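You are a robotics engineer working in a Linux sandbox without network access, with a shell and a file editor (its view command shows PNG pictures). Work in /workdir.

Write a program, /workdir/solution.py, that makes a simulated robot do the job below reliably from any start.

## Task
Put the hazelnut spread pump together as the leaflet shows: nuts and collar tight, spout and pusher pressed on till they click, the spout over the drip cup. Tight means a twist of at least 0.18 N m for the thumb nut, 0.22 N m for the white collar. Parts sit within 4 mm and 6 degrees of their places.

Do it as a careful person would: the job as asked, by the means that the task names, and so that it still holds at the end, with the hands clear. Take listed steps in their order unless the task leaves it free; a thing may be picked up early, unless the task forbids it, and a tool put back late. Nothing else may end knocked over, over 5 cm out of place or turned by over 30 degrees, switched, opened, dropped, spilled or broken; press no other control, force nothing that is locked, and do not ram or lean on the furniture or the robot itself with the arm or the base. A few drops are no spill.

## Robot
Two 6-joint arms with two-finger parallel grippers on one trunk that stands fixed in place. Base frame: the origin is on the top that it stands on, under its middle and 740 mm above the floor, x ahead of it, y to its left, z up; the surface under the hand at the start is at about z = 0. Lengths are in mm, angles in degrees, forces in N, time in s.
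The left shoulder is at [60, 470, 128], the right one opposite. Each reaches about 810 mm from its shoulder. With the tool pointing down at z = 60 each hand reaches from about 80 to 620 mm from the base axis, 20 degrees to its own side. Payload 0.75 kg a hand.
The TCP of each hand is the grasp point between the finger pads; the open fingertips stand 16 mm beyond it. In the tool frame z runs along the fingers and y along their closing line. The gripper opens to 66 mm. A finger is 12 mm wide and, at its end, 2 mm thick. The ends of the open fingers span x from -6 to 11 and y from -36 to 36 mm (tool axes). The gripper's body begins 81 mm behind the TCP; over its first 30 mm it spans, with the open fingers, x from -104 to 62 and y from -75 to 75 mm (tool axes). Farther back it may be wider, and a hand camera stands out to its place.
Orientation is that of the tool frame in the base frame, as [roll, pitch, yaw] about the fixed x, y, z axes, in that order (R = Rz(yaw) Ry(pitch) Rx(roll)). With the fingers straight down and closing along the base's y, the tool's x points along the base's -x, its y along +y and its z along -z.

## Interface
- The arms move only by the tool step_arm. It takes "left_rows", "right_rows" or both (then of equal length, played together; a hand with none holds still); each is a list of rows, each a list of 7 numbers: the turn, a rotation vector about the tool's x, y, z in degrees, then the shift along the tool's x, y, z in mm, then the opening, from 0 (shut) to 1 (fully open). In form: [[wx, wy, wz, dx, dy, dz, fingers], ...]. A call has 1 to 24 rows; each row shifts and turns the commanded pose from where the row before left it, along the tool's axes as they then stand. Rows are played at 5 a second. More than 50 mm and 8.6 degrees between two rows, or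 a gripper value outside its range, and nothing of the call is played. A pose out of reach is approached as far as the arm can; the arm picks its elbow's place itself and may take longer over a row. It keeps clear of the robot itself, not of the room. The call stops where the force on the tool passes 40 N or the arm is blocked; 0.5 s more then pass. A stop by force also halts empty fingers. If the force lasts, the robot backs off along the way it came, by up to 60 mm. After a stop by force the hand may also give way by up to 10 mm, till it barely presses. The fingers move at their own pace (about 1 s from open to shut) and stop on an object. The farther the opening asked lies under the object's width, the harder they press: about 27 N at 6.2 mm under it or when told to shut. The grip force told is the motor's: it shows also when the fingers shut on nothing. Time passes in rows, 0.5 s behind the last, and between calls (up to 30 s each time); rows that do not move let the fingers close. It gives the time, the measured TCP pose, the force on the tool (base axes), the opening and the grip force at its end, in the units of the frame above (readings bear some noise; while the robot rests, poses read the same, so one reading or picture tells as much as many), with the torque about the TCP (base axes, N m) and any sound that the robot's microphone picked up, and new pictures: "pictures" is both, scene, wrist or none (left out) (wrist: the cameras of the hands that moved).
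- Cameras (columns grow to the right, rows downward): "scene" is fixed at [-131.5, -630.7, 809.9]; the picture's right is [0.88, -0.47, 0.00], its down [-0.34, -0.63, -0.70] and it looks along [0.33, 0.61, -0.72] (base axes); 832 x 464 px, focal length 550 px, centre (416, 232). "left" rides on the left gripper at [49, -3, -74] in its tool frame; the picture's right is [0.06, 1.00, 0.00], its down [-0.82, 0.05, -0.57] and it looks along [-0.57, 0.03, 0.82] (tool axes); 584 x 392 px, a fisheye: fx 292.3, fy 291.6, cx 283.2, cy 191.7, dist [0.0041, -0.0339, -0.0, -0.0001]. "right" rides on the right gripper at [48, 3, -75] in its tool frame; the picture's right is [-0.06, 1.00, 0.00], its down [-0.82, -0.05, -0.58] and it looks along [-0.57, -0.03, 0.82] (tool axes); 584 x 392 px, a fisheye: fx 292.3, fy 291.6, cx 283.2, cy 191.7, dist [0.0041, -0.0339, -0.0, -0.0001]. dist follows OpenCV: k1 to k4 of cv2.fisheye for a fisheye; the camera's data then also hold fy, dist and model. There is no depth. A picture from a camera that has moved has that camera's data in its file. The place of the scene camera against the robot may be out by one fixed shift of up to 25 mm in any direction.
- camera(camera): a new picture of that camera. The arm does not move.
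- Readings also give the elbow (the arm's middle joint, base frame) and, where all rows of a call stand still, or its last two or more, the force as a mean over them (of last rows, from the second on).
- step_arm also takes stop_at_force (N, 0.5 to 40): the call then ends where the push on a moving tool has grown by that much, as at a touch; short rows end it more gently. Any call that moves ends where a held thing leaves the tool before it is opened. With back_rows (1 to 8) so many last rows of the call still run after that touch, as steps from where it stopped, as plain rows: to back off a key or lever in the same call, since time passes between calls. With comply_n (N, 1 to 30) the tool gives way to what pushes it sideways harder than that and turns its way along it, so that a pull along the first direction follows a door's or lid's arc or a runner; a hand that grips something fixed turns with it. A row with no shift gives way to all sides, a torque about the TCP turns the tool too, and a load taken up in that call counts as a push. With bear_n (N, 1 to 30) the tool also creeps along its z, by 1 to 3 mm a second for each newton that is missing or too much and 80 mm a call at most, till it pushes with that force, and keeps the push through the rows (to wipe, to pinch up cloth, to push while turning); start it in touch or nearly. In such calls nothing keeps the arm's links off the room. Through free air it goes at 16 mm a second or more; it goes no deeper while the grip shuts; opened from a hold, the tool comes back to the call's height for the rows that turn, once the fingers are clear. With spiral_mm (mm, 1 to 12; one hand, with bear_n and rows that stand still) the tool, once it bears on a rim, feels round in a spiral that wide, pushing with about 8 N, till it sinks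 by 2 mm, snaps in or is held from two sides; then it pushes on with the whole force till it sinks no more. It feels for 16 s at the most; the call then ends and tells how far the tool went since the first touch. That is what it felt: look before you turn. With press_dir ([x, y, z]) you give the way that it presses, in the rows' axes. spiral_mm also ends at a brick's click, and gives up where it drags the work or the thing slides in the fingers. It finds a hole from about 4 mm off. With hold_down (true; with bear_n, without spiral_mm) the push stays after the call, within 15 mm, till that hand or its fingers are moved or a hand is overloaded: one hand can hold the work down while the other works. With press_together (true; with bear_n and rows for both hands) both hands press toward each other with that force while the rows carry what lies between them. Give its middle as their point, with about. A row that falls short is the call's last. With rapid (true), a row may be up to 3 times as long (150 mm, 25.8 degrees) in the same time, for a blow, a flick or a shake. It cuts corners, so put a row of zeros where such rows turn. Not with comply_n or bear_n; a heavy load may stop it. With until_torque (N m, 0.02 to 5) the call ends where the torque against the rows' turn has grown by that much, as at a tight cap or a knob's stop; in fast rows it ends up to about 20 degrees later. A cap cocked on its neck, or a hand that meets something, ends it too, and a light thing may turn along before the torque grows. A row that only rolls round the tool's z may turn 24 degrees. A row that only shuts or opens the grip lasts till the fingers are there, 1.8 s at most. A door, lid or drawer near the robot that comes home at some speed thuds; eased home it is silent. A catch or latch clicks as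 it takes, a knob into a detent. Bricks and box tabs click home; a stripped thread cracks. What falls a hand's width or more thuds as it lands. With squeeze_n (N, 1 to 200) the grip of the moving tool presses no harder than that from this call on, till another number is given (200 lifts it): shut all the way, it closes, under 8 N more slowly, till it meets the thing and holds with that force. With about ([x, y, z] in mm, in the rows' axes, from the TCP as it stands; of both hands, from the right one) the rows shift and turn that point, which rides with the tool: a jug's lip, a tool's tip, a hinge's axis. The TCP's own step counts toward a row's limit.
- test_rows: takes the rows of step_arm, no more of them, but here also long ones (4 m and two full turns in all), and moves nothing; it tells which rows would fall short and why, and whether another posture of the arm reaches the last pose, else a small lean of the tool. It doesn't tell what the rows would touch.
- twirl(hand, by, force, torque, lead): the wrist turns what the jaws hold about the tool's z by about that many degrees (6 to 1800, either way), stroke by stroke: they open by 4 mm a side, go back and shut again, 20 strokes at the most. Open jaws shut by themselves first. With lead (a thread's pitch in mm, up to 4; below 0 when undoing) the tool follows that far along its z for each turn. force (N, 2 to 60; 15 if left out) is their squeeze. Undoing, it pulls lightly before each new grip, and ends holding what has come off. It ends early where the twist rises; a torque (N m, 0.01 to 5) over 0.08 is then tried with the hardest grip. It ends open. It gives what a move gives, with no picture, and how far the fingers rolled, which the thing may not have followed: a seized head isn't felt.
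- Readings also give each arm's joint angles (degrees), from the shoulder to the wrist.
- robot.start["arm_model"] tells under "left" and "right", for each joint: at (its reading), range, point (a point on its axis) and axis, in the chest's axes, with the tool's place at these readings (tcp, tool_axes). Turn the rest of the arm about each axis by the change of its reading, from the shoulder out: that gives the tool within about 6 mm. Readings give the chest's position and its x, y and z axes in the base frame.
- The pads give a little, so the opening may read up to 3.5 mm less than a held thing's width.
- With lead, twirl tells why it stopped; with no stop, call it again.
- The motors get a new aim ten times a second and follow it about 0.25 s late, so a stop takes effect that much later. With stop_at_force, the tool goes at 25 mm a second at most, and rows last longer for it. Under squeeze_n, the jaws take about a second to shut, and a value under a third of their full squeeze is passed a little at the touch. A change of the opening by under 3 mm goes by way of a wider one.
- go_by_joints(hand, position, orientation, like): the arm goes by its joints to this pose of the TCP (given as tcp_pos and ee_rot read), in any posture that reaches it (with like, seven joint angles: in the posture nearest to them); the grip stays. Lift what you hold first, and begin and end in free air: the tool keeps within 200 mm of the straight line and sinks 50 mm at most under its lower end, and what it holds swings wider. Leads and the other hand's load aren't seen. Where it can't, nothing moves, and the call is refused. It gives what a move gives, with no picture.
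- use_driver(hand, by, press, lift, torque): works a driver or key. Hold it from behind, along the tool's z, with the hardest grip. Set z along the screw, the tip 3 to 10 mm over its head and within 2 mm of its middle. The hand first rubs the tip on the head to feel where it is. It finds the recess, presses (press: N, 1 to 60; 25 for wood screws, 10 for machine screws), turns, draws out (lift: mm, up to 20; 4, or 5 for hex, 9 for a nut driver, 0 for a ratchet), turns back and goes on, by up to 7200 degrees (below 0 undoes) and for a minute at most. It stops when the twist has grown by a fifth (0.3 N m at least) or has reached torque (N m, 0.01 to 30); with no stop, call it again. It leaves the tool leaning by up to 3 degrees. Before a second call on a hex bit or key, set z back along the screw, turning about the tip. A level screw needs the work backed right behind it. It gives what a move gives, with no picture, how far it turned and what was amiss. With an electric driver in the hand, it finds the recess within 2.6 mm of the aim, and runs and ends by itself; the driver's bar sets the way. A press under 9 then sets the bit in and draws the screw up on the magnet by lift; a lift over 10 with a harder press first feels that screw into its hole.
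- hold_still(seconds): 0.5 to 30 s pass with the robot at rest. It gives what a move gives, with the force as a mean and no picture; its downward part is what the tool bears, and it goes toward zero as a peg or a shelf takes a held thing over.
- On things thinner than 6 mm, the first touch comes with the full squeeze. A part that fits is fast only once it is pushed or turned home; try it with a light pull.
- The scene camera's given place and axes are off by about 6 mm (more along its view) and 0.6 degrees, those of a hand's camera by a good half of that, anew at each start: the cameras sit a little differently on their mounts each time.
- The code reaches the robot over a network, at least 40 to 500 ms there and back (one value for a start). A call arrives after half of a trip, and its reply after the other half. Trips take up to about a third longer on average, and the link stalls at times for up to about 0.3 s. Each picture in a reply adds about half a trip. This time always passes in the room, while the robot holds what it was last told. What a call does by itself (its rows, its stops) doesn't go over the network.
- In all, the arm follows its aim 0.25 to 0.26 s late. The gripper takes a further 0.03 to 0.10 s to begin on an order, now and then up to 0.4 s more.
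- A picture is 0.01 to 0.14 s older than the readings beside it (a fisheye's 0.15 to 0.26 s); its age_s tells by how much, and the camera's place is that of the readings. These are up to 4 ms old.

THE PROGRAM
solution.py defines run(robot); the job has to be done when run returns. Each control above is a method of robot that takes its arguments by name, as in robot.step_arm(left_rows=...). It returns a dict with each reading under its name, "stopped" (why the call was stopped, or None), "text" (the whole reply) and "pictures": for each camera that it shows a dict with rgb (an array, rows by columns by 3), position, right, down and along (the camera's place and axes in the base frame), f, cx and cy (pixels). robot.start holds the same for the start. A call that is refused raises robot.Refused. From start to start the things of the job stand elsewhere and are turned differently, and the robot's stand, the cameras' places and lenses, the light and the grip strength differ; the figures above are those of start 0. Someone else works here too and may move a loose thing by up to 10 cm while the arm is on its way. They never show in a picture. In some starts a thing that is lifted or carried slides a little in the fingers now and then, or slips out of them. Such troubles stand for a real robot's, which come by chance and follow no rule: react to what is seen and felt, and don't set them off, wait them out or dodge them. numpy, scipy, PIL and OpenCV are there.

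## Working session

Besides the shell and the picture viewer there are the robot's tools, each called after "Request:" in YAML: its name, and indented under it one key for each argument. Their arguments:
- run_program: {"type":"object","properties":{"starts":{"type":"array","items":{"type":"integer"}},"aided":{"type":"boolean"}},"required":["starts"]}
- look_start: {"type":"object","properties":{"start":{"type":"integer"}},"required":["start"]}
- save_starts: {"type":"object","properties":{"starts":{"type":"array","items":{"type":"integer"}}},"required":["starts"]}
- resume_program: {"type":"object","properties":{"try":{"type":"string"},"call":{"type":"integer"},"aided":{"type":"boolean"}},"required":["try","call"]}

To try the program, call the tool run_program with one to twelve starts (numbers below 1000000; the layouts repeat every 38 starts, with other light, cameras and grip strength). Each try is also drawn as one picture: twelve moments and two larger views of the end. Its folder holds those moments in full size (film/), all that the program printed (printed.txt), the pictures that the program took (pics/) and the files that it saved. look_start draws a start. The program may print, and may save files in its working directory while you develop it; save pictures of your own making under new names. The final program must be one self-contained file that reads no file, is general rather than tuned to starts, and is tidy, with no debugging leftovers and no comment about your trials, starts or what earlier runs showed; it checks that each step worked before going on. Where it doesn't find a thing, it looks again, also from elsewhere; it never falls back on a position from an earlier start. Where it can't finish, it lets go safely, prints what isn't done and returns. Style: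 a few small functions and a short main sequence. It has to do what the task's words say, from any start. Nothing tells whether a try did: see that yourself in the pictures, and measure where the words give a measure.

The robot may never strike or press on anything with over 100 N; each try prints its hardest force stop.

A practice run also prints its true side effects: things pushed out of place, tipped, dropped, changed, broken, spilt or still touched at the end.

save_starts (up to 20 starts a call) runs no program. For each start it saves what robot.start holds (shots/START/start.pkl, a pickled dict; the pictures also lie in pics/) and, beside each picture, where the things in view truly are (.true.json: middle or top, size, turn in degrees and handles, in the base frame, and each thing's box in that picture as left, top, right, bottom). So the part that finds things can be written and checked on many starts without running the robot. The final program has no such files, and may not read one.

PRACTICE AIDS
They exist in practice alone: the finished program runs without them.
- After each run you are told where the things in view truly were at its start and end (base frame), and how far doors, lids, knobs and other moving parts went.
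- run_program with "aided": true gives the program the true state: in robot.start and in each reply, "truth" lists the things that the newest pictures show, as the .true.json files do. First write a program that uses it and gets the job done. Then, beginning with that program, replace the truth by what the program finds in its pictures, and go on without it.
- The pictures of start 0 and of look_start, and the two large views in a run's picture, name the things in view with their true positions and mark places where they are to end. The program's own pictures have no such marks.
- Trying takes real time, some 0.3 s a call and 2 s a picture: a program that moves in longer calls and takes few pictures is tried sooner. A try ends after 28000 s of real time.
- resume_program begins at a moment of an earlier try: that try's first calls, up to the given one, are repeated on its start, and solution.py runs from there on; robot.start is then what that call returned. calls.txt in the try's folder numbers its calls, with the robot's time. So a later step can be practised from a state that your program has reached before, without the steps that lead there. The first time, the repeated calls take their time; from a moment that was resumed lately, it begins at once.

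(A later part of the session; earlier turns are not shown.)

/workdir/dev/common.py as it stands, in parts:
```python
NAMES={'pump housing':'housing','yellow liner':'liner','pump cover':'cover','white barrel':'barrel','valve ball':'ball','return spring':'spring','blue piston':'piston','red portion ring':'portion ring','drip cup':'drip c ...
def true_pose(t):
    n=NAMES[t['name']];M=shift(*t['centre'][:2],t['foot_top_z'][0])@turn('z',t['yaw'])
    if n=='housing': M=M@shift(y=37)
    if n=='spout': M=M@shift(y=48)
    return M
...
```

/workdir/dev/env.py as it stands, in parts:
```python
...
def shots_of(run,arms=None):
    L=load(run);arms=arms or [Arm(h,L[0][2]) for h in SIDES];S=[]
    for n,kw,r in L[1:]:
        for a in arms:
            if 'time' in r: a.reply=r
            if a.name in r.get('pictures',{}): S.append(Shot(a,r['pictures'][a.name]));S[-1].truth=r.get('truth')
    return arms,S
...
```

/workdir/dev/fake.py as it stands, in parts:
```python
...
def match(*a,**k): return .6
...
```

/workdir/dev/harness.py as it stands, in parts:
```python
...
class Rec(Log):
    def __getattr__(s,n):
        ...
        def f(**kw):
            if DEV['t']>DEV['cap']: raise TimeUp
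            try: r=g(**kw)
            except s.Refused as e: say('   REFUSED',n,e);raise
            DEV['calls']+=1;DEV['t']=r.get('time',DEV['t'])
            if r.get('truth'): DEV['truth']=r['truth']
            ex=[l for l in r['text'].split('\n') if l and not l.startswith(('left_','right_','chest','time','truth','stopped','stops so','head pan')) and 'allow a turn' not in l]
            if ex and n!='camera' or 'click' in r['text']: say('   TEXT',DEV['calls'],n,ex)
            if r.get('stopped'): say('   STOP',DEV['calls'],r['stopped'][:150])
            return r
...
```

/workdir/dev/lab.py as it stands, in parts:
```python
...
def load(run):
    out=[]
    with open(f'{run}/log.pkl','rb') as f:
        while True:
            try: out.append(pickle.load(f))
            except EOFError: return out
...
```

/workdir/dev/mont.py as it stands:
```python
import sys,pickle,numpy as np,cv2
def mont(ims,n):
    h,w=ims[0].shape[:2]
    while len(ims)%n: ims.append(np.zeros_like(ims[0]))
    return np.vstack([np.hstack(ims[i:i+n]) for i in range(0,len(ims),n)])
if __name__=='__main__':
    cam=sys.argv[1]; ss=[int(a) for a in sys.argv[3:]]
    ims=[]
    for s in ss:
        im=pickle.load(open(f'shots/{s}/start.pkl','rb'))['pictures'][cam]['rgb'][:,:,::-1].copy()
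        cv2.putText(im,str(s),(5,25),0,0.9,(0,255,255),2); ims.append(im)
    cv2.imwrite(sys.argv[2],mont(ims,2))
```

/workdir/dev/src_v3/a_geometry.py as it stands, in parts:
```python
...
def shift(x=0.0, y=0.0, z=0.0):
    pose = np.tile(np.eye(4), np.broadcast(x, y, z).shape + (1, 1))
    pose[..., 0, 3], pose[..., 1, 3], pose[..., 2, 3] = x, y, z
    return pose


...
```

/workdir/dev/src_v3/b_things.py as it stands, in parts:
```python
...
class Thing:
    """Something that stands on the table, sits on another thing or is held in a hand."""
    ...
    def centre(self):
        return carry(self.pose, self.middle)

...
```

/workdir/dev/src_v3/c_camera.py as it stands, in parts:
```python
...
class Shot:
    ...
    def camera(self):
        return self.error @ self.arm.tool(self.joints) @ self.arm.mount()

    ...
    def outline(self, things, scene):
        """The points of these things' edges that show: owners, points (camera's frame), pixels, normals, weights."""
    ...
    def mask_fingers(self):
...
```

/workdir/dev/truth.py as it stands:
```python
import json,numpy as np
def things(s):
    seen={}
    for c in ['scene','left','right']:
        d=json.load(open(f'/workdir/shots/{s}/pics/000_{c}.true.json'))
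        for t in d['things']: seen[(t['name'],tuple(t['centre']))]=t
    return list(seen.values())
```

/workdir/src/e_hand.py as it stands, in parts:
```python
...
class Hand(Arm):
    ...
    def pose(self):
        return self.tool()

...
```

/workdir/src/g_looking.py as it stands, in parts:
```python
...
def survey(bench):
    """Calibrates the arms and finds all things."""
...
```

```bash
cd /workdir; cat src/g_looking.py src/h_handling.py src/i_job.py
```

```text
# ---------------------------------------------------------------- keeping track of things

SURVEY = np.array([REST, (20, -5, 75, -10, 90, -90), (25, 5, 65, -20, 120, -110), (45, -10, 80, -15, 100, -110),
                   (65, 5, 70, -30, 95, -110), (72, -10, 80, -20, 110, -55), (80, -20, 90, 0, 115, 20), (50, 5, 65, 20, 115, 40),
                   (15, 10, 60, 30, 120, 60), (30, -10, 85, 25, 115, 25), (40, -20, 90, 0, 110, -45), (20, -10, 80, 5, 120, -45),
                   (15, -20, 90, -5, 115, -20)])
EASIEST_FIRST = ["housing", "leaflet", "liner", "block", "cover", "barrel", "collar", "drip cup", "pusher", "portion ring",
                 "thumb nut", "thumb nut", "piston", "spout", "spring"]
BALL_REST, NOWHERE = shift(93, 0, 27), shift(z=-1000)
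IN_HAND, IN_VIEW, AS_BEFORE = (2, 4, 3, 3, 0.8, 3), (0.25, 0.25, 1, 3, 3, 1.5), (0.05, 0.05, 0.1, 0.4, 0.4, 0.3)
PLAY = collections.defaultdict(lambda: (0.5, 0.5, 0.01, 0.6, 0.6, 0.7), {
    "drip cup": (1, 1, 2, 1.5, 1.5, 1), "cover": (0.15, 0.15, 0.4, 0.6, 0.6, 0.3), "barrel": (0.2, 0.2, 0.01, 0.6, 0.6, 0.5),
    "piston": (2.5, 2.5, 0.01, 1, 1, 1.5), "spout": (2, 2, 4, 1, 1, 1.5), "pusher": (2, 2, 0.01, 1, 1, 1.5)})
SEEN = 0.27


def look_over_table(bench):
    """Pictures of the whole table, by one empty hand after the other; each time from somewhat other places."""
    shots, aside = [], np.sin(2.2 * bench.surveys) * np.array([6, 0, 0, 0, 0, -20])
    bench.surveys += 1
    for hand in [hand for hand in bench.hands if not hand.load]:
        hand.opening = WIDEST
        for joints in SURVEY + aside:
            hand.play(hand.arc(hand.goal, joints), still=3)
            shots.append(hand.look())
        hand.play(hand.arc(hand.goal, REST), still=0)
    return shots


def find_things(bench, plan):
    """Finds all things on the table that these pictures do not show in their known places."""
    loose, missing = [thing for thing in bench.scene if thing.base is None and thing.name in EASIEST_FIRST], []
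    for thing in loose:
        if thing.place is NOWHERE or refit(thing, best_views(plan.shots, thing.centre(), 7), bench.scene, 8) < 0.35:
            thing.put(NOWHERE)
            missing.append(thing)
    for thing in missing:
        merit = find(thing, plan, bench.scene, bench.table)
        note("found", thing.name, merit, thing.pose[:3, 3], thing.pose[2, 2], things=[thing])  # dev


def survey(bench):
    """Calibrates the arms and finds all things."""
    for hand in bench.hands:
        hand.play(np.vstack([hand.arc(hand.goal, drawn_in := np.r_[hand.goal[0], REST[1:]]), hand.arc(drawn_in, REST)]))
        hand.fix_aim()
    shots = look_over_table(bench)
    for hand in bench.hands:
        sight_camera(hand, [shot for shot in shots if shot.arm is hand])
    calibrate(bench.hands, shots)
    for hand in bench.hands:
        hand.table_tint = table_tint([shot for shot in shots if shot.arm is hand])
    plan = Plan(shots)
    bench.table = plan.table()
    bench.scene += [Thing(name, NOWHERE) for name in EASIEST_FIRST]
    find_things(bench, plan)
    bench.scene.append(ball := Thing("ball", BALL_REST))
    ball.base = bench.named("block")[0]


def upright(pose):
    """That pose, standing flat on the table."""
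    return shift(*pose[:2, 3]) @ turn("z", np.degrees(np.arctan2(pose[1, 0], pose[0, 0])))


def check_on_table(bench, hand, part):
    """Finds a part anew close to where it was, and waits till it keeps still."""
    thing = part.base or part
    for _ in range(5):
        before, shot = thing.centre(), hand.look()
        merit = refit(thing, [shot], bench.scene, 8)
        note("  on table", merit, thing.centre() - before, shot=shot, things=[part])  # dev
        if merit < SEEN:
            break
        if norm(thing.centre() - before) < 3:
            return
        hand.call("hold_still", seconds=1)
    raise Trouble(f"the {part.name} is not where it was")


def check_load(bench, hand):
    """Finds how the load sits in the fingers; gives the picture."""
    part, shot, pivot = hand.load, hand.look(), hand.pose @ GRIP_POINT
    before = part.place  # dev
    steps = grid([0], np.arange(-6, 6.1, 2), [0], np.arange(-4, 4.1), [0], np.arange(-4, 8.1))
    slide(part, [shot], bench.scene, pivot @ as_pose(np.transpose(steps)) @ inv(pivot))
    fit([shot], bench.scene, [(part, pivot, IN_HAND)])
    merit = match(part, [shot], bench.scene)
    note("  load", merit, hand.gap(), as_steps(inv(GRIP_POINT) @ part.place @ inv(before) @ GRIP_POINT), shot=shot, things=[part])  # dev
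    if not hand.holds() or merit < 0.15:
        raise Trouble(f"the {part.name} does not sit in the fingers")
    return shot


def measure_pump(bench, shots):
    """Finds the pump, and each part within its play, as these shots have it: so the arm's remaining errors drop out."""
    housing, parts = bench.housing, [t for t in bench.scene if t.base is bench.housing]
    before = housing.pose  # dev
    housing.put(upright(housing.pose))
    for part in parts:
        part.place = part.seat
    slide(housing, shots, bench.scene, sideways(7))
    pivots = [(part, part.pose @ shift(z=110 * (part.name == "barrel")), PLAY[part.name]) for part in parts]
    fit(shots, bench.scene, [(housing, housing.pose @ shift(z=100), IN_VIEW)] + pivots, CAMERA_SLACK)
    merit = match(housing, shots, bench.scene)
    for shot in shots: note("  pump", merit, as_steps(inv(before) @ housing.pose), shot=shot, things=[housing] + parts, parts=True)  # dev
    if merit < SEEN:
        raise Trouble("the pump is not where it was")


def view_pump(bench, hand, tool):
    """Measures the pump with the empty hand, from either side of a tool pose over it."""
    for height in range(25, 200, 20):
        views = np.array([hand.rise(tool @ shift(y=y), height)[-1] for y in (0, 35, -35)])
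        if bench.clearance(hand, views, WIDEST).min() > 15:
            break
    hand.opening, shots = WIDEST, []
    bench.go_to(hand, hand.tool(views[0]))
    for joints in views[1:]:
        hand.play(hand.arc(hand.goal, joints), still=3)
        shots.append(hand.look())
    measure_pump(bench, shots)
# ---------------------------------------------------------------- handling parts

def take(bench, hand, part, grip):
    """Grips a part where it is and lifts it."""
    hand.opening = min(GRIPS[part.name].width + APPROACH_GAP, WIDEST)
    bench.go_to(hand, raised(part.pose @ grip, 40))
    check_on_table(bench, hand, part)
    hand.settle(part.pose @ grip, near=0.8)
    check_on_table(bench, hand, part)
    hand.grip(0)
    aside = (inv(grip) @ inv(part.pose) @ hand.pose)[1, 3]
    hand.load, hand.taken_from = part, (part.pose, part.base)
    part.put(shift(*hand.pose[:3, 1] * aside) @ part.pose, hand)
    hand.lift(55)
    check_load(bench, hand)


def bring(bench, hand, pose):
    """Takes the load to a pose in free air and looks how it sits now; gives the picture."""
    bench.go_to(hand, pose @ inv(hand.load.place))
    return check_load(bench, hand)


def tips_of(part):
    """The points of a held part that have to hit their mark, in the tool's frame."""
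    return (part.place @ np.array(STUDS if part.name == "cover" else [np.eye(4)]))[:, :3, 3]


def feel_round(hand, radius):
    """Rubs the load round in a circle, from the wrist, and turns it to and fro a little."""
    centre, tip, poses = hand.meant(), tips_of(hand.load).mean(0), []
    for angle in range(0, 391, 30):
        about = shift(*carry(centre, tip)) @ turn("z", 1.5 * np.sin(np.radians(3 * angle))) @ shift(*-carry(centre, tip))
        poses.append(swung(about @ centre, WRIST_POINT, tip, radius * turn("z", angle)[:3, 0]))
    hand.play(hand.solve(np.array([*poses, centre]))[0], still=3)


def lower(hand, target, entry, end):
    """Lowers the load, which enters at one height over the target and rests at another; it feels for the way in."""
    part, radii, heights = hand.load, [2, 3, 4, 5], []
    tool, tips = target @ inv(part.place), tips_of(part)
    if part.pose[2, 3] - target[2, 3] > entry + 3:
        hand.settle(raised(tool, entry + 5), tips)
    while (height := part.pose[2, 3] - target[2, 3]) > end - 2.5:
        note("    lower", height, "push", hand.push(), (carry(hand.pose, tips) - carry(tool, tips))[:, :2].ravel(), as_steps(inv(tool) @ hand.pose)[:3], hand.joints() - hand.goal - hand.bias, hand.reply[hand.name + "_ft_force"], things=[part])  # dev
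        if not hand.holds():
            raise Trouble(f"the {part.name} has left the fingers")
        heights.append(height)
        if hand.push() < 3 and sum(h < height + 2 for h in heights) < 8:
            drop = 2.5 if height > entry - 5 or hand.push() > 1.5 else np.clip((height - end) / 2, 2.5, 12)
            hand.nudge(tool, tips.mean(0), drop, 0.5 * (height > entry + 2))
        elif height < end + 3.5:
            return
        elif radii:
            feel_round(hand, radii.pop(0))
            heights.clear()
            if part.pose[2, 3] - target[2, 3] < height - 2:
                tool = raised(hand.pose, tool[2, 3] - hand.pose[2, 3])
        else:
            raise Trouble(f"the {part.name} does not go in")


def press_home(hand, target, entry):
    """Presses the load down, harder and harder, till it clicks."""
    part, clicks, before = hand.load, hand.clicks, np.inf
    tool, tips = target @ inv(part.place), tips_of(part)
    hand.settle(raised(tool, entry + 5), tips)
    for force, radius in ((4, 2), (12, 2), (20, 3), (28, 0)):
        while hand.push() < force and hand.clicks == clicks and (height := part.pose[2, 3] - target[2, 3]) > -28:
            note("    press", height, "push", hand.push(), (carry(hand.pose, tips) - carry(tool, tips))[:, :2].ravel(), as_steps(inv(tool) @ hand.pose)[:3], hand.joints() - hand.goal - hand.bias, hand.reply[hand.name + "_ft_force"], things=[part])  # dev
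            blocked, before = height > before - 1 and hand.push() > 2, height
            hand.nudge(tool, tips.mean(0), 0.5 if blocked else 2.5, 0.4, 2 * blocked)
        if radius and hand.clicks == clicks:
            feel_round(hand, radius)
    note("    pressed", part.pose[2, 3] - target[2, 3], hand.push(), hand.clicks - clicks, things=[part])  # dev
    while hand.push() > 1 and part.pose[2, 3] < target[2, 3] + 2:
        hand.nudge(tool, tips.mean(0), -3, 0, -hand.push() / 2)
        note("    ease", part.pose[2, 3] - target[2, 3], hand.push(), things=[part])  # dev
    if hand.clicks == clicks:
        raise Trouble(f"the {part.name} does not click")


def let_go(hand):
    hand.load = None
    hand.grip(hand.gap() + RELEASE_GAP)
    hand.lift(50)


def set_down(bench, hand, pose, base=None):
    """Puts the load down on the table, or on a thing."""
    with contextlib.suppress(Trouble):
        bring(bench, hand, raised(pose, 30))
    if norm((hand.load.pose - pose)[:2, 3]) > 20:
        raise Trouble(f"the {hand.load.name} cannot be put down")
    lower(hand, pose, 0, 0)
    hand.load.put(pose, base)
    let_go(hand)


def shut_on(hand, part, squeeze=200):
    hand.grip(0, squeeze)
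    if not hand.spans(part):
        raise Trouble(f"the fingers have missed the {part.name}")


def tighten(hand, part, idle):
    """Turns on slowly, till the twist is well over what is asked for or the fingers slip; gives the twist that held."""
    twists = [0]
    shut_on(hand, part)
    while len(twists) < 12 and max(twists) - 0.08 < twists[-1] < 1.75 * THREADS[part.name].tight:
        hand.roll(4.5, still=2)
        twists.append(hand.twist() - idle)
    note("  tighten", np.round(twists, 2).tolist(), idle, hand.gap(), things=[part])  # dev
    return np.mean(sorted(twists)[-2:]), 4.5 * (len(twists) - 1)


def screw(bench, part):
    """Turns a part down its thread, stroke by stroke, and tightens it: the twist has to show in two grips."""
    hand, middle, (first, last) = bench.choose_stroke(part)
    (pitch, tight), home, opened = THREADS[part.name], SEATS[part.name], GRIPS[part.name].width + RELEASE_GAP
    squeeze, idles, meets, tries, shown = 200 if middle[2, 2] < -0.993 else 12, [0.04], False, 0, 0
    note("strokes", hand.name, first, last, np.degrees(np.arccos(-middle[2, 2])), hand.solve(bench.housing.pose @ part.seat @ middle))  # dev

    def tool(roll):
        return shift(*(part.pose - bench.housing.pose @ part.seat)[:3, 3]) @ bench.housing.pose @ part.seat @ middle @ turn("z", roll)

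    hand.opening = min(opened, WIDEST)
    bench.go_to(hand, raised(tool(0), 25))
    for count in range(int(450 * (part.seat[2, 3] - home) / pitch / (last - first)) + 14):
        start = max(first, -25) if meets else first
        if meets or count % 3 == 0:
            hand.roll(-as_steps(inv(tool(0)) @ hand.meant())[2], still=3)
            measure_pump(bench, [hand.look()])
        hand.roll(start - as_steps(inv(tool(0)) @ hand.meant())[2], still=2)
        hand.settle(tool(start), near=0.7)
        if meets:
            twist, turned = tighten(hand, part, np.median(idles))
            meets, tries = twist > 0.6 * tight, tries + 1
            shown += twist > tight * max(1.05, 1.5 - 0.08 * tries)
            if shown == 2:
                let_go(hand)
                return hand
        else:
            shut_on(hand, part, squeeze)
            to_go = 360 * (part.seat[2, 3] - home) / pitch
            meets = not hand.roll(last - first, 24 if to_go > last - first + 150 else 9, until_torque=0.1)
            turned = (as_steps(inv(tool(0)) @ hand.pose)[2] - first)
            idles += [] if meets else [hand.twist()]
            note("  stroke", count, turned, meets, hand.twist(), (hand.pose - tool(0))[:3, 3], hand.reply[hand.name + "_ft_force"], hand.gap(), things=[part])  # dev
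        part.place = part.seat = raised(part.seat, max(-pitch * turned / 360, home - part.seat[2, 3]))
        hand.grip(opened)
    raise Trouble(f"the {part.name} does not get tight")
# ---------------------------------------------------------------- the job

Step = collections.namedtuple("Step", "name onto spot entry end")
Thread = collections.namedtuple("Thread", "pitch tight")
SEATS = {"drip cup": 7, "liner": 13.5, "cover": 107, "thumb nut": 113, "barrel": 23, "ball": 30, "spring": 32, "piston": 102,
         "collar": 121, "portion ring": 149, "spout": 178, "pusher": 203}
THREADS, CLICKING = {"thumb nut": Thread(1, 0.18), "collar": Thread(3, 0.22)}, ("spout", "pusher")
STEPS = [Step("drip cup", "housing", (0, -102), 2, 0), Step("liner", "housing", (0, 0), 69, 0), Step("cover", "housing", (0, 0), 20, 0),
         Step("thumb nut", "housing", (72, 0), 14, 6), Step("thumb nut", "housing", (-72, 0), 14, 6),
         Step("barrel", "cover", (0, 0), 108, 0), Step("ball", "barrel", (0, 0), 116, 119), Step("spring", "barrel", (0, 0), 113, 68),
         Step("piston", "barrel", (0, 0), 43, 0), Step("collar", "piston", (0, 0), 49, 10), Step("portion ring", "piston", (0, 0), 45, 0),
         Step("spout", "piston", (0, 0), 16, 0), Step("pusher", "spout", (0, 0), 12, 0)]


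def target_of(bench, step, seat):
    """The seat in the pump, shifted with the top of the part that it goes onto."""
    onto, pose = bench.named(step.onto)[0], bench.housing.pose @ seat
    if onto is bench.housing:
        return pose
    top = (0, 0, onto.hull[:, 2].max())
    return shift(*(carry(onto.pose, top) - carry(bench.housing.pose @ onto.seat, top))[:2]) @ pose


def choose_move(bench, step, part):
    end = bench.housing.pose @ shift(*step.spot, SEATS[step.name] + step.end)
    return bench.choose_grip(part, part.pose, end, max(step.entry - step.end, 0) + 20)


def fetch(bench, step, part):
    """Takes a part in a grip that also suits its seat, if need be by way of the table; gives the seat as turned for that grip."""
    move = choose_move(bench, step, part)
    if part.name in ("spring", "portion ring") and part.pose[2, 2] < 0.5:
        end_for_end = shift(*part.middle) @ turn("y", 180) @ shift(*-part.middle)
        part.put(part.pose @ end_for_end)
        if move.cost < (other := choose_move(bench, step, part)).cost:
            part.put(part.pose @ end_for_end)
        move = min(move, other, key=lambda m: m.cost)
    if move.cost > 9 and part.name != "ball":
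        end = bench.housing.pose @ shift(*step.spot, SEATS[step.name] + step.end)
        ferry = bench.choose_ferry(part, end, max(step.entry - step.end, 0) + 20)
        note("ferry?", move.cost, ferry.cost)  # dev
        if ferry.cost + 4 < move.cost:
            note("== ferry", step.name, ferry.hand.name, ferry.end[:3, 3], "lean", np.degrees(np.arcsin(-ferry.grip[2, 0])))  # dev
            take(bench, ferry.hand, part, ferry.grip)
            set_down(bench, ferry.hand, ferry.end)
            move = choose_move(bench, step, part)
    if move.hand is None:
        raise Trouble(f"no hand can take the {part.name} to its place")
    note("==", step.name, move.cost, move.hand.name, move.hand.solve(part.pose @ move.grip), move.hand.solve(move.end @ move.grip), "lean", np.degrees(np.arcsin(-move.grip[2, 0])))  # dev
    seat = raised(inv(bench.housing.pose) @ move.end, -step.end)
    view_pump(bench, move.hand, raised(move.end, step.entry - step.end) @ move.grip)
    take(bench, move.hand, part, move.grip)
    return seat


def insert(bench, step, part, seat):
    """Brings the held part into its seat and lets it go there."""
    hand, housing = part.base, bench.housing
    shot = bring(bench, hand, raised(target_of(bench, step, seat), step.entry + 18))
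    before = housing.pose  # dev
    fit([shot], bench.scene, [(housing, housing.pose @ shift(z=100), AS_BEFORE)], passes=(2.5, 1.5, 1))
    merit = match(housing, [shot], bench.scene, trust=30)
    note("  over", merit, as_steps(inv(before) @ housing.pose), shot=shot, things=[t for t in bench.scene if t.rides_on(housing)] + [part])  # dev
    if merit < SEEN:
        raise Trouble("the pump is not where it was")
    target = target_of(bench, step, seat)
    if part.name in CLICKING:
        press_home(hand, target, step.entry)
    else:
        for _ in range(3):
            lower(hand, target, step.entry, step.end)
            check_load(bench, hand)
            if part.pose[2, 3] - target[2, 3] < step.end + 5:
                break
        else:
            raise Trouble(f"the {part.name} slides in the fingers")
    part.base, part.place = housing, raised(seat, step.end * (part.name in THREADS))
    part.seat = part.place
    let_go(hand)
    measure_pump(bench, [hand.look()])


def clear_hands(bench):
    """Puts back what the hands hold, and takes them out of the way."""
    for hand in bench.hands:
        if hand.holds():
            hand.lift(40)
            set_down(bench, hand, *hand.taken_from)
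        elif hand.opening == 0:
            if hand.load:
                hand.load.put(NOWHERE)
            let_go(hand)
    for hand in bench.hands:
        bench.park(hand)


def do_step(bench, step):
    """Does a step of the leaflet; after trouble it looks over the table and tries again."""
    part = None
    for attempt in range(ATTEMPTS):
        try:
            if attempt:
                clear_hands(bench)
                find_things(bench, Plan(look_over_table(bench)))
            if part is None or part.base is not bench.housing:
                part = min((t for t in bench.named(step.name) if t.base is not bench.housing), key=lambda t: choose_move(bench, step, t).cost)
                insert(bench, step, part, fetch(bench, step, part))
            if part.name in THREADS:
                measure_pump(bench, [screw(bench, part).look()])
            return True
        except (Trouble, bench.robot.Refused) as trouble:
            print(f"{step.name}: {trouble}")
    return False


ATTEMPTS = 5


def run(robot):
    bench = Bench(robot)
    survey(bench)
    to_do = list(itertools.dropwhile(lambda step: do_step(bench, step), STEPS))
    clear_hands(bench)
    print("Not done: " + ", ".join(step.name for step in to_do) if to_do else "The pump is put together.")
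```

```bash
cd /workdir; cat dev/fake.py dev/env.py dev/t_find.py dev/lg.sh dev/ed.py dev/common.py; ls runs | tail -30; nproc; free -g
```

```text
"""A stand-in robot with sticking joints and simple contacts, and perfect sight: for the logic alone."""
import sys,glob,pickle,time,os,traceback
sys.path.insert(0,'/workdir/dev')
for f in sorted(glob.glob('/workdir/src/*.py')): exec(compile(open(f).read(),f,'exec'))
exec(open('/workdir/dev/common.py').read())
from truth import things as truths0
np.set_printoptions(precision=1,suppress=True,linewidth=200)
FR=float(os.environ.get('FR',1));ROOM=os.environ.get('ROOM','');VERB=os.environ.get('V','');NOTES=[];LOG=[]
def note(*a,**k):
    a=[round(float(x),2) if isinstance(x,(float,np.floating)) else x for x in a];NOTES.append(a)
    if VERB=='2' or VERB and not k.get('quiet'): print(f'[{R.calls} {R.t:.0f}]',*a)
def truths(s):
    f=f'/workdir/dev/cache/layout{s}.pkl'
    return pickle.load(open(f,'rb')) if os.path.exists(f) else truths0(s)
class Fake:
    class Refused(Exception): pass
    def __init__(s,n):
        s.start=pickle.load(open(f'/workdir/shots/{n}/start.pkl','rb'));s.rng=np.random.default_rng(n);s.t=0;s.calls=0;s.pics=0;s.bench=None;s.turned={};s.room=[]
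        s.q={};s.aim={};s.gap={h:66. for h in SIDES};s.F={h:0 for h in SIDES};s.tw={h:0 for h in SIDES};s.clicked=set();s.held={h:None for h in SIDES}
        for h in SIDES: s.q[h]=np.delete(s.start[h+'_joint angles'],2).astype(float);s.aim[h]=links(SIDES[h],s.q[h])[2]
    def follow(s,h):
        qa,reach=joints_for(SIDES[h],s.aim[h]);assert reach<605.5,reach
        assert (qa>JOINT_RANGE[:,0]-4).all() and (qa<JOINT_RANGE[:,1]+1).all(),qa
        r=np.hypot(*(s.aim[h][:2,3]-(60,470*SIDES[h])));w=(.4+.0019*r)*FR;lo=np.array([-.2,0.2,-.3,-.25,-.3,-.4]);hi=np.array([.2,2*w,.9*FR,.25,.3,.4]);q0=s.q[h]
        n=abs(s.rng.normal(0,1,6))*[.04,.15,.15,.1,.12,.12];s.text=''
        def move(a): return np.where(q0<a+lo,a+lo+n,np.where(q0>a+hi,a+hi-n,q0))
        q=move(qa);s.F[h]=0
        hand=[x for x in s.bench.hands if x.name==h][0] if s.bench else None
        if hand and hand.load:
            part=hand.load;P=links(SIDES[h],q)[2]@part.place;H=s.bench.housing.pose;loc=carry(inv(H),P[:3,3]);floor=P[2,3]-carry(P,part.hull)[:,2].min()+(27 if part.name=='ball' else 0);soft=0
            for st in STEPS:
                if st.name==part.name and norm(loc[:2]-st.spot)<10: floor=SEATS[st.name]+(st.end if st.name in THREADS else 3 if st.name in CLICKING and part not in s.clicked else 0);soft=st.name in CLICKING
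            def z(q): return (links(SIDES[h],q)[2]@part.place)[...,2,3]
            if P[2,3]<floor:
                lev=(z(q)-z(q+np.eye(6)))/np.radians(1000);a,b=0,60
                for _ in range(14):
                    F=(a+b)/2;q=move(qa-F*lev/STIFFNESS);a,b=(F,b) if z(q)<floor-soft*np.clip(2*(F-3),0,13) else (a,F)
                s.F[h]=F
                if soft and F>14 and part not in s.clicked: s.clicked.add(part);s.text='sound: a click'
        s.q[h]=q;s.down=3.3 if (q-qa)[2]<.1 or (q-qa)[1]<.5 else -3
        if hand and s.bench.table and 'ball' in [t.name for t in s.bench.scene] and s.calls%1==0 and not hand.load and ROOM:
            s.room.append((s.bench.clearance(hand,q[None],s.gap[h],s.apart)[0],s.calls,s.apart and s.apart.name,False))
    apart=None
    def reply(s,stopped=None):
        r=dict(stopped=stopped,text=getattr(s,'text',''),time=s.t);s.calls+=1;s.t+=.25
        for h in SIDES:
            P=links(SIDES[h],s.q[h])[2];r[h+'_tcp_pos']=np.round(P[:3,3],1);r[h+'_ee_rot']=np.round(Rotation.from_matrix(P[:3,:3]).as_euler('xyz',degrees=True),1)
            r[h+'_ft_force']=[0,0,getattr(s,'down',0)+s.F[h]];r[h+'_ft_torque']=-P[:3,2]*(s.tw[h]+s.rng.normal(0,.02));r[h+'_finger_gap']=s.gap[h];r[h+'_joint angles']=np.insert(s.q[h],2,0)
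        return r
    def step_arm(s,until_torque=None,squeeze_n=None,**kw):
        (k,rows),=kw.items();h=k[:-5];assert 1<=len(rows)<=24;said=''
        for row in rows:
            pure=row[0]==row[1]==0 and not any(row[3:6]);assert norm(row[:3])<=(24 if pure else 8.6) and norm(row[3:6])<=50 and 0<=row[6]<=1,row
            s.t+=.2;s.aim[h]=s.aim[h]@as_pose(row[:6]);s.follow(h);said+=s.text;g=row[6]*66
            if g==0 and s.held[h] is None:
                p=carry(links(SIDES[h],s.q[h])[2],GRIP_POINT[:3,3]);c=[t for t in s.bench.scene if t.name in GRIPS]
                s.held[h]=min(c,key=lambda t:abs(norm(carry(t.pose,(0,0,GRIPS[t.name].height))-p)-np.mean(GRIPS[t.name].wall)*(t is s.apart))+20*(t is not s.apart))
            if g>0: s.held[h]=None;s.tw[h]=0
            g=GRIPS[s.held[h].name].width if s.held[h] else g
            if not any(row[:6]): s.t+=abs(g-s.gap[h])/66
            s.gap[h]=g;p=s.held[h]
            if p and pure and p.name in THREADS and p.base is s.bench.housing:
                full=2210 if p.name!='collar' else 1200;s.turned[p]=min(s.turned.get(p,0)+row[2],full+35);s.tw[h]=.04+max(s.turned[p]-full,0)*.011
                if until_torque and s.tw[h]>.04+until_torque:
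                    for x in SIDES: s.aim[x]=links(SIDES[x],s.q[x])[2]
                    s.t+=.75;return s.reply('torque')
        s.t+=.5;s.text=said;return s.reply()
    def go_by_joints(s,hand,position,orientation,like):
        s.aim[hand]=shift(*position);s.aim[hand][:3,:3]=Rotation.from_euler('xyz',orientation,degrees=True).as_matrix();s.follow(hand);s.t+=.5;return s.reply()
    def hold_still(s,seconds): s.t+=seconds;return s.reply()
def look(self): R.pics+=1;R.t+=.7;return None
Hand.look=look
def slide(*a,**k): pass
def fit(*a,**k): pass
def match(*a,**k): return .6
def true_thing(t):
    th=Thing(NAMES[t['name']],true_pose(t))
    if t['tilt']>20: th.put(shift(*t['centre'][:2])@turn('z',t['yaw'])@th.resting(TILTS[th.name][1]))
    return th
def survey(bench):
    R.bench=bench
    for hand in bench.hands:
        hand.play(np.vstack([hand.arc(hand.goal, drawn_in := np.r_[hand.goal[0], REST[1:]]), hand.arc(drawn_in, REST)]));hand.fix_aim()
    bench.table=Solid('table',(410,590),-5000,5000,0,shift(300,0));T=[true_thing(t) for t in truths(R.n) if t['name'] in NAMES]
    bench.scene+=T
    for b in bench.named('ball'): b.put(b.pose,bench.named('block')[0]) if bench.named('block') else None
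    R.apart=None;look_over_table(bench)
def find_things(*a): pass
def Plan(*a): pass
_choose=choose_move;_take=take;_screw=screw
def take(bench,hand,part,grip): R.apart=part;return _take(bench,hand,part,grip)
def screw(bench,part): R.apart=part;return _screw(bench,part)
ATTEMPTS=1
if __name__=='__main__':
  for n in eval('np.r_['+sys.argv[1]+']'):
    R=Fake(n);R.n=n;NOTES.clear();t0=time.process_time();b=Bench(R);survey(b);out=[]
    have=[t.name for t in b.scene];miss=[x for x in set(EASIEST_FIRST+['ball']) if have.count(x)<(EASIEST_FIRST+['ball']).count(x)]
    if 'housing' in miss: print(n,'no housing');continue
    for st in STEPS:
        t=R.t;k=len(NOTES)
        if not [x for x in b.named(st.name) if x.base is not b.housing] or (st.name=='ball' and 'block' in miss): ok=None
        else:
            try: ok=do_step(b,st)
            except Exception: traceback.print_exc();ok=False
        if not ok:
            for h in b.hands: h.load=None;h.opening=66
            x=([x for x in b.named(st.name) if x.base is not b.housing] or [Thing(st.name)])[0]
            if x not in b.scene: b.scene.append(x)
            x.base=b.housing;x.place=x.seat=shift(*st.spot,SEATS[st.name])
        N=NOTES[k:];e=[a for a in N if a[0]=='==']
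        out.append(f"{st.name[:4]} "+('-' if ok is None else ('' if ok else 'FAIL ')+(f"{e[0][2]:.1f}{e[0][3][0]}{e[0][-1]:.0f}" if e else '')+''.join(' FERRY' for a in N if a[0]=='== ferry')+''.join(f" s{a[1][0]}{a[2]}:{a[3]}/{a[4]:.0f}" for a in N if a[0]=='strokes')+f" {R.t-t:.0f}s"))
    clear_hands(b);S=[a[1] for a in NOTES if a[0]=='settled' and a[1]]
    print(n,f"T {R.t:.0f} calls {R.calls} pics {R.pics} cpu {time.process_time()-t0:.0f} settle {np.mean(S):.1f}/{max(S)} room",[(round(r[0],1),)+r[1:3] for r in sorted([r for r in R.room if not r[3]],key=lambda r:r[0])[:1]],'|',' | '.join(out),flush=True)
import sys,glob,pickle,time,os
sys.path.insert(0,'/workdir/dev')
for f in sorted(glob.glob('/workdir/src/*.py')): exec(compile(open(f).read(),f,'exec'))
from lab import load
from mont import mont
from truth import things as truths
np.set_printoptions(precision=2,suppress=True,linewidth=200)
SURVEYS={s:f'/workdir/runs/014_start{s}' for s in (0,1,6,8,19,27,36)}|{s:f'/workdir/runs/015_start{s}' for s in (2,3,10,29,37)}
def shots_of(run,arms=None):
    L=load(run);arms=arms or [Arm(h,L[0][2]) for h in SIDES];S=[]
    for n,kw,r in L[1:]:
        for a in arms:
            if 'time' in r: a.reply=r
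            if a.name in r.get('pictures',{}): S.append(Shot(a,r['pictures'][a.name]));S[-1].truth=r.get('truth')
    return arms,S
exec(open('/workdir/dev/common.py').read())
def note(*a,**k): pass
LOG=[]
def true_scene(s):
    return [Thing(NAMES[t['name']],true_pose(t)) for t in truths(s) if t['name'] in NAMES and NAMES[t['name']] in SHAPES and t['tilt']<5]
def surveyed(s):
    arms,S=shots_of(SURVEYS[s])
    for a,(e,m) in zip(arms,pickle.load(open(SURVEYS[s]+'/cal.pkl','rb'))): a.errors,a.sighted=e,m
    for x in S: x.mask_fingers()
    for a in arms: a.table_tint=table_tint([x for x in S if x.arm is a])
    return arms,S
_t0=truths
def truths(s):
    if s not in SURVEYS: return _t0(s)
    f=SURVEYS[s]+'/truth.pkl'
    if not os.path.exists(f):
        T={(t['name'],tuple(t['centre'])):t for t in _t0(s)}
        for n,kw,r in load(SURVEYS[s]):
            for t in r.get('truth',[]):
                if not any(k[0]==t['name'] and norm(np.array(k[1])-t['centre'])<5 for k in T): T[(t['name'],tuple(t['centre']))]=t
        pickle.dump(list(T.values()),open(f,'wb'))
    return pickle.load(open(f,'rb'))
from env import *
import env
ORDER=['housing','leaflet','liner','block','cover','barrel','collar','drip cup','pusher','portion ring','thumb nut','thumb nut','piston','spout','spring']
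for s in map(int,sys.argv[1:]) if sys.argv[1:] else SURVEYS:
    arms,S=surveyed(s);t0=time.time();plan=Plan(S);t1=time.time();table=plan.table();scene=[Thing('stand',np.eye(4))]+[Thing(n,NOWHERE) for n in ORDER];out=[]
    for t in scene[1:]:
        env.LOG=L=[];n=t.name;t2=time.time();m=find(t,plan,scene,table)
        if t.pose[2,3]<-500: out.append(f'{n[:4]} NONE');continue
        T=[x for x in truths(s) if NAMES[x['name']]==n]
        def err(p): return min(norm((carry(p,t.middle)-x['centre'])[:2]) for x in T)
        bad=[(l*1,e) for _,tl,l,e,p in L if err(p)>15];good=[(l,e) for _,tl,l,e,p in L if np.allclose(p,t.pose)][0];b=max(bad+[(0,0)],key=lambda b:b[0]**.5*b[1])
        yaw=(np.degrees(np.arctan2(t.pose[1,0],t.pose[0,0]))-T[0]['yaw']+180)%360-180
        out.append(f"{n[:4]} {err(t.pose):.0f}{'' if t.round else f'/{yaw:.0f}'} {good[0]:.2f},{good[1]:.2f}"+(f" ({b[0]:.2f},{b[1]:.2f})" if b[0]**.5*b[1]>.5*m else '')+(' WRONG' if err(t.pose)>15 else '')+(f' {time.time()-t2:.0f}s' if len(sys.argv)==2 else ''))
    print(s,carry(table.place,[(*table.size,0),(*-np.array(table.size),0)])[:,:2].round().tolist(),round(t1-t0),round(time.time()-t1),' | '.join(out),flush=True)
#!/bin/bash
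# lg.sh RUN FROMCALL TOCALL [pattern to drop] [width]
awk -v a=$2 -v b=$3 '{ if (match($0,/^\[[0-9]+ /)) c=substr($0,2,RLENGTH-2)+0; else if ($1=="TEXT"||$1=="STOP") c=$2+0; if (c>=a && c<=b) print }' /workdir/runs/$1/log.txt | grep -v "${4:-      settle\|found\|  lower \|allow a}" | sed 's/array//g; s/  */ /g; s/\[ /[/g; s/ \]/]/g; s/\([0-9]\.[0-9]\)[0-9]\{4,\}/\1/g; s/out of reach, approached as far as the arm can//; s/ spri:0.00\| ball:0.00//g' | cut -c1-${5:-210}
def sub(f,a,b,n=1):
    f='/workdir/'+f;s=open(f).read();assert s.count(a)>=1,(f,a);open(f,'w').write(s.replace(a,b) if n==0 else s.replace(a,b,n))
def between(f,a,b,new):
    f='/workdir/'+f;s=open(f).read();i=s.index(a);j=s.index(b,i) if b else len(s);open(f,'w').write(s[:i]+new+s[j:])
NAMES={'pump housing':'housing','yellow liner':'liner','pump cover':'cover','white barrel':'barrel','valve ball':'ball','return spring':'spring','blue piston':'piston','red portion ring':'portion ring','drip cup':'drip cup','thumb nut':'thumb nut','white collar':'collar','steel spout':'spout','brown pusher':'pusher','draining block':'block','pump leaflet':'leaflet'}
def true_pose(t):
    n=NAMES[t['name']];M=shift(*t['centre'][:2],t['foot_top_z'][0])@turn('z',t['yaw'])
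    if n=='housing': M=M@shift(y=37)
    if n=='spout': M=M@shift(y=48)
    return M
def draw(shot,things,scene,z=2,crop=None):
    im=cv2.resize(shot.rgb[...,::-1],None,fx=z,fy=z,interpolation=cv2.INTER_CUBIC)
    if things:
        o,p,u,n,w=shot.outline(things,scene)
        for a in np.round((u+.5)*z-.5).astype(int): cv2.circle(im,tuple(map(int,a)),1 if z>1 else 0,(0,255,0),-1)
    if crop is not None:
        c=(shot.pixels(carry(inv(shot.camera()),crop[0]))*z).astype(int);h=crop[1]//2
        im=np.pad(im,((h,h),(h,h),(0,0)));c=np.clip(c,0,np.array(im.shape[1::-1])-2*h);im=im[c[1]:c[1]+2*h,c[0]:c[0]+2*h]
    return im[::-1,::-1].copy()
015_start10
015_start2
015_start29
015_start3
015_start37
016_start0
016_start3
017_start0
018_start0
019_start0
020_start0
021_start0
022_start0
023_start0
024_start0
025_start0
026_start0
027_start0
028_start0
028_start1
028_start10
028_start15
028_start2
028_start25
028_start29
028_start3
028_start37
028_start4
028_start6
028_start8
2
               total        used        free      shared  buff/cache   available
Mem:               3           0           3           0           0           3
Swap:              0           0           0
```

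View /workdir/start0/pics/000_scene.png

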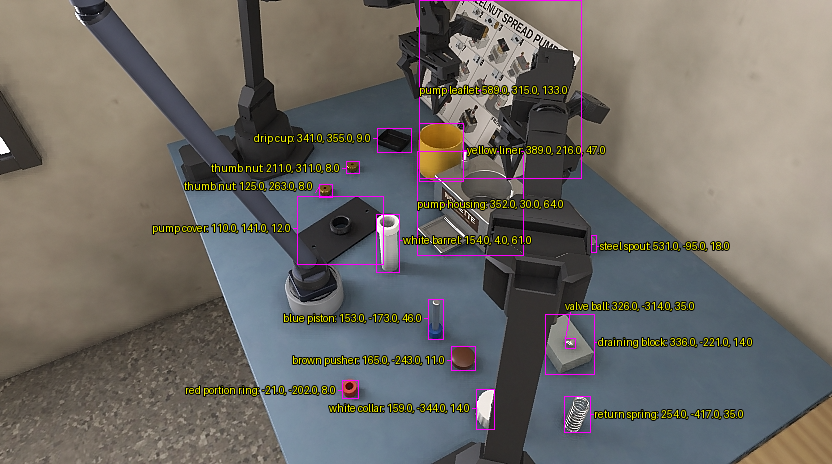

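```bash
cd /workdir; cat dev/lab.py | head -60; cat dev/notes.py dev/crops.py; cat dev/t_tw2.py; ls runs/028_start10 | head -50; cat runs/028_start10/printed.txt | head; dev/lg.sh 028_start10 0 120 | head -60
```

```text
"""Scratch helpers for probes (not part of the final program)."""
import numpy as np, pickle, cv2, time
from scipy.spatial.transform import Rotation as Rot
SIDE={'left':1,'right':-1}
def rv(v): return cv2.Rodrigues(np.radians(np.asarray(v,float)))[0]
def rx(a): return rv([a,0,0])
def ry(a): return rv([0,a,0])
def rz(a): return rv([0,0,a])
def rotvec(R): return np.degrees(Rot.from_matrix(R).as_rotvec())
def T(R=np.eye(3),p=(0,0,0)):
    M=np.eye(4);M[:3,:3]=R;M[:3,3]=p;return M
inv=np.linalg.inv
L1,L2,L3,BEND=305.94,300.,199.7,11.31
LIM=np.array([[-175,175],[-104,70],[2,178],[-175,175],[-105,126],[-175,175]],float)
def chain(h,q):
    s=SIDE[h];out=[]
    M=T(rz(-s*q[0]),(60,470*s,128));out.append(M)
    M=M@T(ry(q[1]));out.append(M)
    M=M@T(ry(q[2]),(60,0,300));out.append(M)
    M=M@T(rz(-s*q[3]));out.append(M)
    M=M@T(ry(q[4]),(0,0,L2));out.append(M)
    M=M@T(rz(-s*q[5]));out.append(M)
    out.append(M@T(p=(0,0,L3)))
    return out
def fk(h,q): return chain(h,q)[-1]
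def ik(h,M):
    s=SIDE[h];w=M[:3,3]-L3*M[:3,2]-(60,470*s,128)
    r=np.hypot(w[0],w[1]);d=np.linalg.norm(w)
    if d>L1+L2-.01 or d<20: return None
    az=np.degrees(np.arctan2(w[1],w[0]))
    a=np.degrees(np.arctan2(r,w[2])-np.arccos((L1**2+d*d-L2**2)/(2*L1*d)))
    e=180-np.degrees(np.arccos((L1**2+L2**2-d*d)/(2*L1*L2)))
    q1,q2=a-BEND,e+BEND
    W=(rz(az)@ry(q1+q2)).T@M[:3,:3]
    return np.array([-s*az,q1,q2,-s*np.degrees(np.arctan2(W[1,2],W[0,2])),np.degrees(np.arccos(W[2,2])),-s*np.degrees(np.arctan2(W[2,1],-W[2,0]))])
def ok(q): return q is not None and np.all(q>LIM[:,0]+1) and np.all(q<LIM[:,1]-1)
def tool(p,az,tilt,roll=0):
    """fingers lean by tilt toward azimuth az; camera behind."""
    return T(rz(az)@ry(180-tilt)@rz(roll),p)
def pose(r,h): return T(Rot.from_euler('xyz',r[h+'_ee_rot'],degrees=True).as_matrix(),r[h+'_tcp_pos'])
def joints(r,h): return np.delete(np.array(r[h+'_joint angles']),2)
def campose(p): 
    R=np.array([p['right'],p['down'],p['along']]).T
    u,_,v=np.linalg.svd(R)
    return T(u@v,p['position'])
class Log:
    def __init__(s,robot): s.robot=robot;s.start=robot.start;s.Refused=robot.Refused;s.f=open('log.pkl','wb');pickle.dump(('start',{},robot.start),s.f)
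    def __getattr__(s,n):
        def f(**kw):
            r=getattr(s.robot,n)(**kw);pickle.dump((n,kw,r),s.f);s.f.flush();return r
        return f
def load(run):
    out=[]
    with open(f'{run}/log.pkl','rb') as f:
        while True:
            try: out.append(pickle.load(f))
            except EOFError: return out
class Arm:
    def __init__(s,robot,h):
        s.robot=robot;s.h=h;s.r=robot.start;s.M=pose(s.r,h);s.g=1.;s.cam=inv(s.M)@campose(robot.start['pictures'][h]) if h in robot.start['pictures'] else None
import sys,cv2,numpy as np,glob
from mont import mont
# notes.py ZOOM RUN:k,k RUN:k ...   (F in front of RUN: whole picture)
z=float(sys.argv[1]);ims=[]
for a in sys.argv[2:]:
    run,ks=a.split(':');full=run[0]=='F';run=run.lstrip('F');run=run.replace('_','_start')
    for k in eval('list(np.r_['+ks.replace('-',':')+'])'):
        im=cv2.imread(f'/workdir/runs/{run}/n{k:03d}.jpg')
        if im is None: continue
        im=cv2.resize(im,(int(600*z*1.33),int(664*z*.81)),interpolation=cv2.INTER_AREA) if full else cv2.resize(im[120:,284:884],None,fx=z,fy=z,interpolation=cv2.INTER_AREA)
        cv2.putText(im,f"{run.split('start')[1]}:{k}",(5,22),0,.7,(0,255,255),2);ims.append(im)
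h,w=max(i.shape[0] for i in ims),max(i.shape[1] for i in ims)
ims=[np.pad(i,((0,h-i.shape[0]),(0,w-i.shape[1]),(0,0))) for i in ims]
cv2.imwrite('/tmp/a.png',mont(ims,min(len(ims),1850//w)))
import sys,cv2,numpy as np,re
from mont import mont
ims=[]
for a in sys.argv[1:]:
    run,ks=a.split(':');run=run.replace('_','_start')
    for k in eval('list(np.r_['+ks+'])'):
        im=cv2.imread(f'/workdir/runs/{run}/n{k:03d}.jpg')[220:560,424:784];im=cv2.resize(im,None,fx=1.25,fy=1.25,interpolation=cv2.INTER_CUBIC);cv2.putText(im,f"{run.split('start')[1]}:{k}",(5,22),0,.7,(0,255,255),2);ims.append(im)
cv2.imwrite('/tmp/a.png',mont(ims,4))
from env import *
for arg in sys.argv[1:]:
    run,name=arg.split(':');run=run.replace('_','_start');L=load('/workdir/runs/'+run);S={}
    for i,(n,kw,r) in enumerate(L):
        H=[t for t in r.get('truth',[]) if 'housing' in t['name']]
        for t in r.get('truth',[]):
            if name in t['name'] and H and norm(np.array(t['centre'][:2])-H[0]['centre'][:2])<100 and 110<t['centre'][2]<(129 if name=='nut' else 143):
                k=[k for k in S if norm(np.array(k)-t['centre'][:2])<20];k=k[0] if k else tuple(t['centre'][:2]);S.setdefault(k,[]).append((i,t['yaw'],t['centre'][2]))
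    for k,v in S.items():
        v=np.array(v);d=(-np.diff(v[:,1])+40)%360-40;tot=np.r_[0,np.cumsum(d)];ch=[0]+[j for j in range(1,len(v)) if v[j,2]!=v[j-1,2]]
        print(run,k,'first yaw',v[:4,1],'last',v[-1,1],'total',tot[-1],' '.join(f"{tot[j]:.0f}:{v[j,2]:.0f}" for j in ch))
calls.txt
film
film.png
log.pkl
log.txt
n001.jpg
n002.jpg
n003.jpg
n004.jpg
n005.jpg
n006.jpg
n007.jpg
n008.jpg
n009.jpg
n010.jpg
n011.jpg
n012.jpg
n013.jpg
n014.jpg
n015.jpg
n016.jpg
n017.jpg
n018.jpg
n019.jpg
n020.jpg
n021.jpg
n022.jpg
n023.jpg
n024.jpg
n025.jpg
n026.jpg
n027.jpg
n028.jpg
n029.jpg
n030.jpg
n031.jpg
n032.jpg
n033.jpg
n034.jpg
n035.jpg
n036.jpg
n037.jpg
n038.jpg
n039.jpg
n040.jpg
n041.jpg
n042.jpg
n043.jpg
n044.jpg
n045.jpg
drip cup: stopped in row 3 (left hand): the force on the tool passed its limit at 40 N (the readings are from after the stop); the commanded pose is now the measured one
drip cup: stopped in row 3 (left hand): the force on the tool passed its limit at 40 N (the readings are from after the stop); the commanded pose is now the measured one
liner: the liner is not where it was
liner: the liner is not where it was
thumb nut: the thumb nut is not where it was
thumb nut: the thumb nut is not where it was
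drip FAIL 218 | line FAIL 152 | cove 57 | thum FAIL 150 | thum 211 | TIME UP | sim 951 real 2413 cpu 206 rss 317
saved survey.pkl at call 58
[58 89] == drip cup 2.49 left (([-16.5, -4. , 139.7, 12. , 46.5, -93.9]), 264.8) (([52.8, 42.1, 65.1, -6.3, 70.1, 61.1]), 540.9) lean 8.0
[66 131] <1> pump 0.6 [0.6 -0. 0.3 -2.5 -1.3 5.3] | mine-true [2.3 -0.8 4.4] t0.6/0
[66 131] <2> pump 0.6 [0.6 -0. 0.3 -2.5 -1.3 5.3] | mine-true [2.3 -0.8 4.4] t0.6/0
[71 142] <3> on table 0.47 [0.2 -2.9 0.] | mine-true [5.5 -3.1 -0.1] t0.0/0
 TEXT 82 step_arm ['stops so far: 1, the hardest at 40 N']
 STOP 82 stopped in row 3 (left hand): the force on the tool passed its limit at 40 N (the readings are from after the stop); the commanded pose is now the mea
 TEXT 83 step_arm ['stops so far: 1, the hardest at 40 N']
 TEXT 84 go_by_joints ['stops so far: 1, the hardest at 40 N']
 TEXT 85 step_arm ['stops so far: 1, the hardest at 40 N']
 TEXT 86 step_arm ['stops so far: 1, the hardest at 40 N']
 TEXT 87 go_by_joints ['stops so far: 1, the hardest at 40 N']
 TEXT 88 step_arm ['stops so far: 1, the hardest at 40 N']
 TEXT 89 step_arm ['stops so far: 1, the hardest at 40 N']
 TEXT 91 step_arm ['stops so far: 1, the hardest at 40 N']
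 TEXT 93 step_arm ['stops so far: 1, the hardest at 40 N']
 TEXT 95 step_arm ['stops so far: 1, the hardest at 40 N']
 TEXT 97 step_arm ['stops so far: 1, the hardest at 40 N']
 TEXT 99 step_arm ['stops so far: 1, the hardest at 40 N']
 TEXT 101 step_arm ['stops so far: 1, the hardest at 40 N']
 TEXT 103 step_arm ['stops so far: 1, the hardest at 40 N']
 TEXT 105 step_arm ['stops so far: 1, the hardest at 40 N']
 TEXT 107 step_arm ['stops so far: 1, the hardest at 40 N']
 TEXT 109 step_arm ['stops so far: 1, the hardest at 40 N']
 TEXT 111 step_arm ['stops so far: 1, the hardest at 40 N']
 TEXT 113 step_arm ['stops so far: 1, the hardest at 40 N']
 TEXT 115 step_arm ['stops so far: 1, the hardest at 40 N']
 TEXT 116 step_arm ['stops so far: 1, the hardest at 40 N']
 TEXT 118 step_arm ['stops so far: 1, the hardest at 40 N']
 TEXT 120 step_arm ['stops so far: 1, the hardest at 40 N']
```

```bash
cd /workdir; sed -i "s/'stops so','head pan'/'stops so','head pan'/" dev/harness.py; cat > dev/t_truecam.py <<'EOF'
"""True camera poses of the close-up shots of round 028, from the true things."""
from env import *
import importlib
def true_things(T):
    out=[]
    for t in T:
        n=NAMES.get(t['name'])
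        if n in SHAPES and t['tilt']<1.5 and abs(t['foot_top_z'][0])<1 and n not in('leaflet','spout','spring'): out.append(Thing(n,true_pose(t)))
    return out
for s in sys.argv[1:]:
    run=f'/workdir/runs/028_start{s}';arms,S=shots_of(run);st=pickle.load(open(run+'/survey.pkl','rb'))
    for a,d in zip(arms,st['hands']): a.errors,a.sighted=d['errors'],d['sighted']
    out=[]
    for k,x in enumerate(S):
        x.mask_fingers()
        if k<26 or x.gap<20 and 0: continue
        T=true_things(x.truth)
        if not T: continue
        allT=T+[Thing(NAMES[t['name']],true_pose(t)) for t in x.truth if NAMES.get(t['name']) in SHAPES and t['tilt']<3 and t['foot_top_z'][0]>=1]
        cam=x.camera();near=[t for t in T if norm(t.centre()-cam[:3,3])<450]
        if not near: continue
        best=None
        for dz in (-6,-3,0,3,6):
            x.error=shift(z=dz);T2=[Thing(t.name,t.pose.copy()) for t in near];sc=T2+[t for t in allT if t not in near]
            sd=fit([x],sc,[(t,shift(*t.centre()),(.01,.01,.5,.4,.4,.01)) for t in T2],(.5,.5,.5,5,5,5),passes=(4,2.5,1.5,1,1))
            m=sum(match(t,[x],sc)*len(x.outline([t],sc)[0]) for t in T2)
            if best is None or m>best[0]: best=m,x.error,sd[-1]
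        x.error=best[1];out.append((k,x.arm.name,x.joints,x.gap,x.camera(),best[0],best[2]))
        x.error=np.eye(4)
        if len(out)>45: break
    pickle.dump(out,open(run+'/truecam.pkl','wb'));print(s,len(out),flush=True)
EOF
cd dev; export OMP_NUM_THREADS=1; time (python3 t_truecam.py 0 1 2 3 4 6 & python3 t_truecam.py 8 10 15 25 29 37; wait)
```

```text
8 46
0 46
10 46
1 39
15 37
2 46
25 46
3 32
29 46
4 46
37 46
6 46
real	4m34.590s
user	8m41.538s
sys	0m2.478s
```

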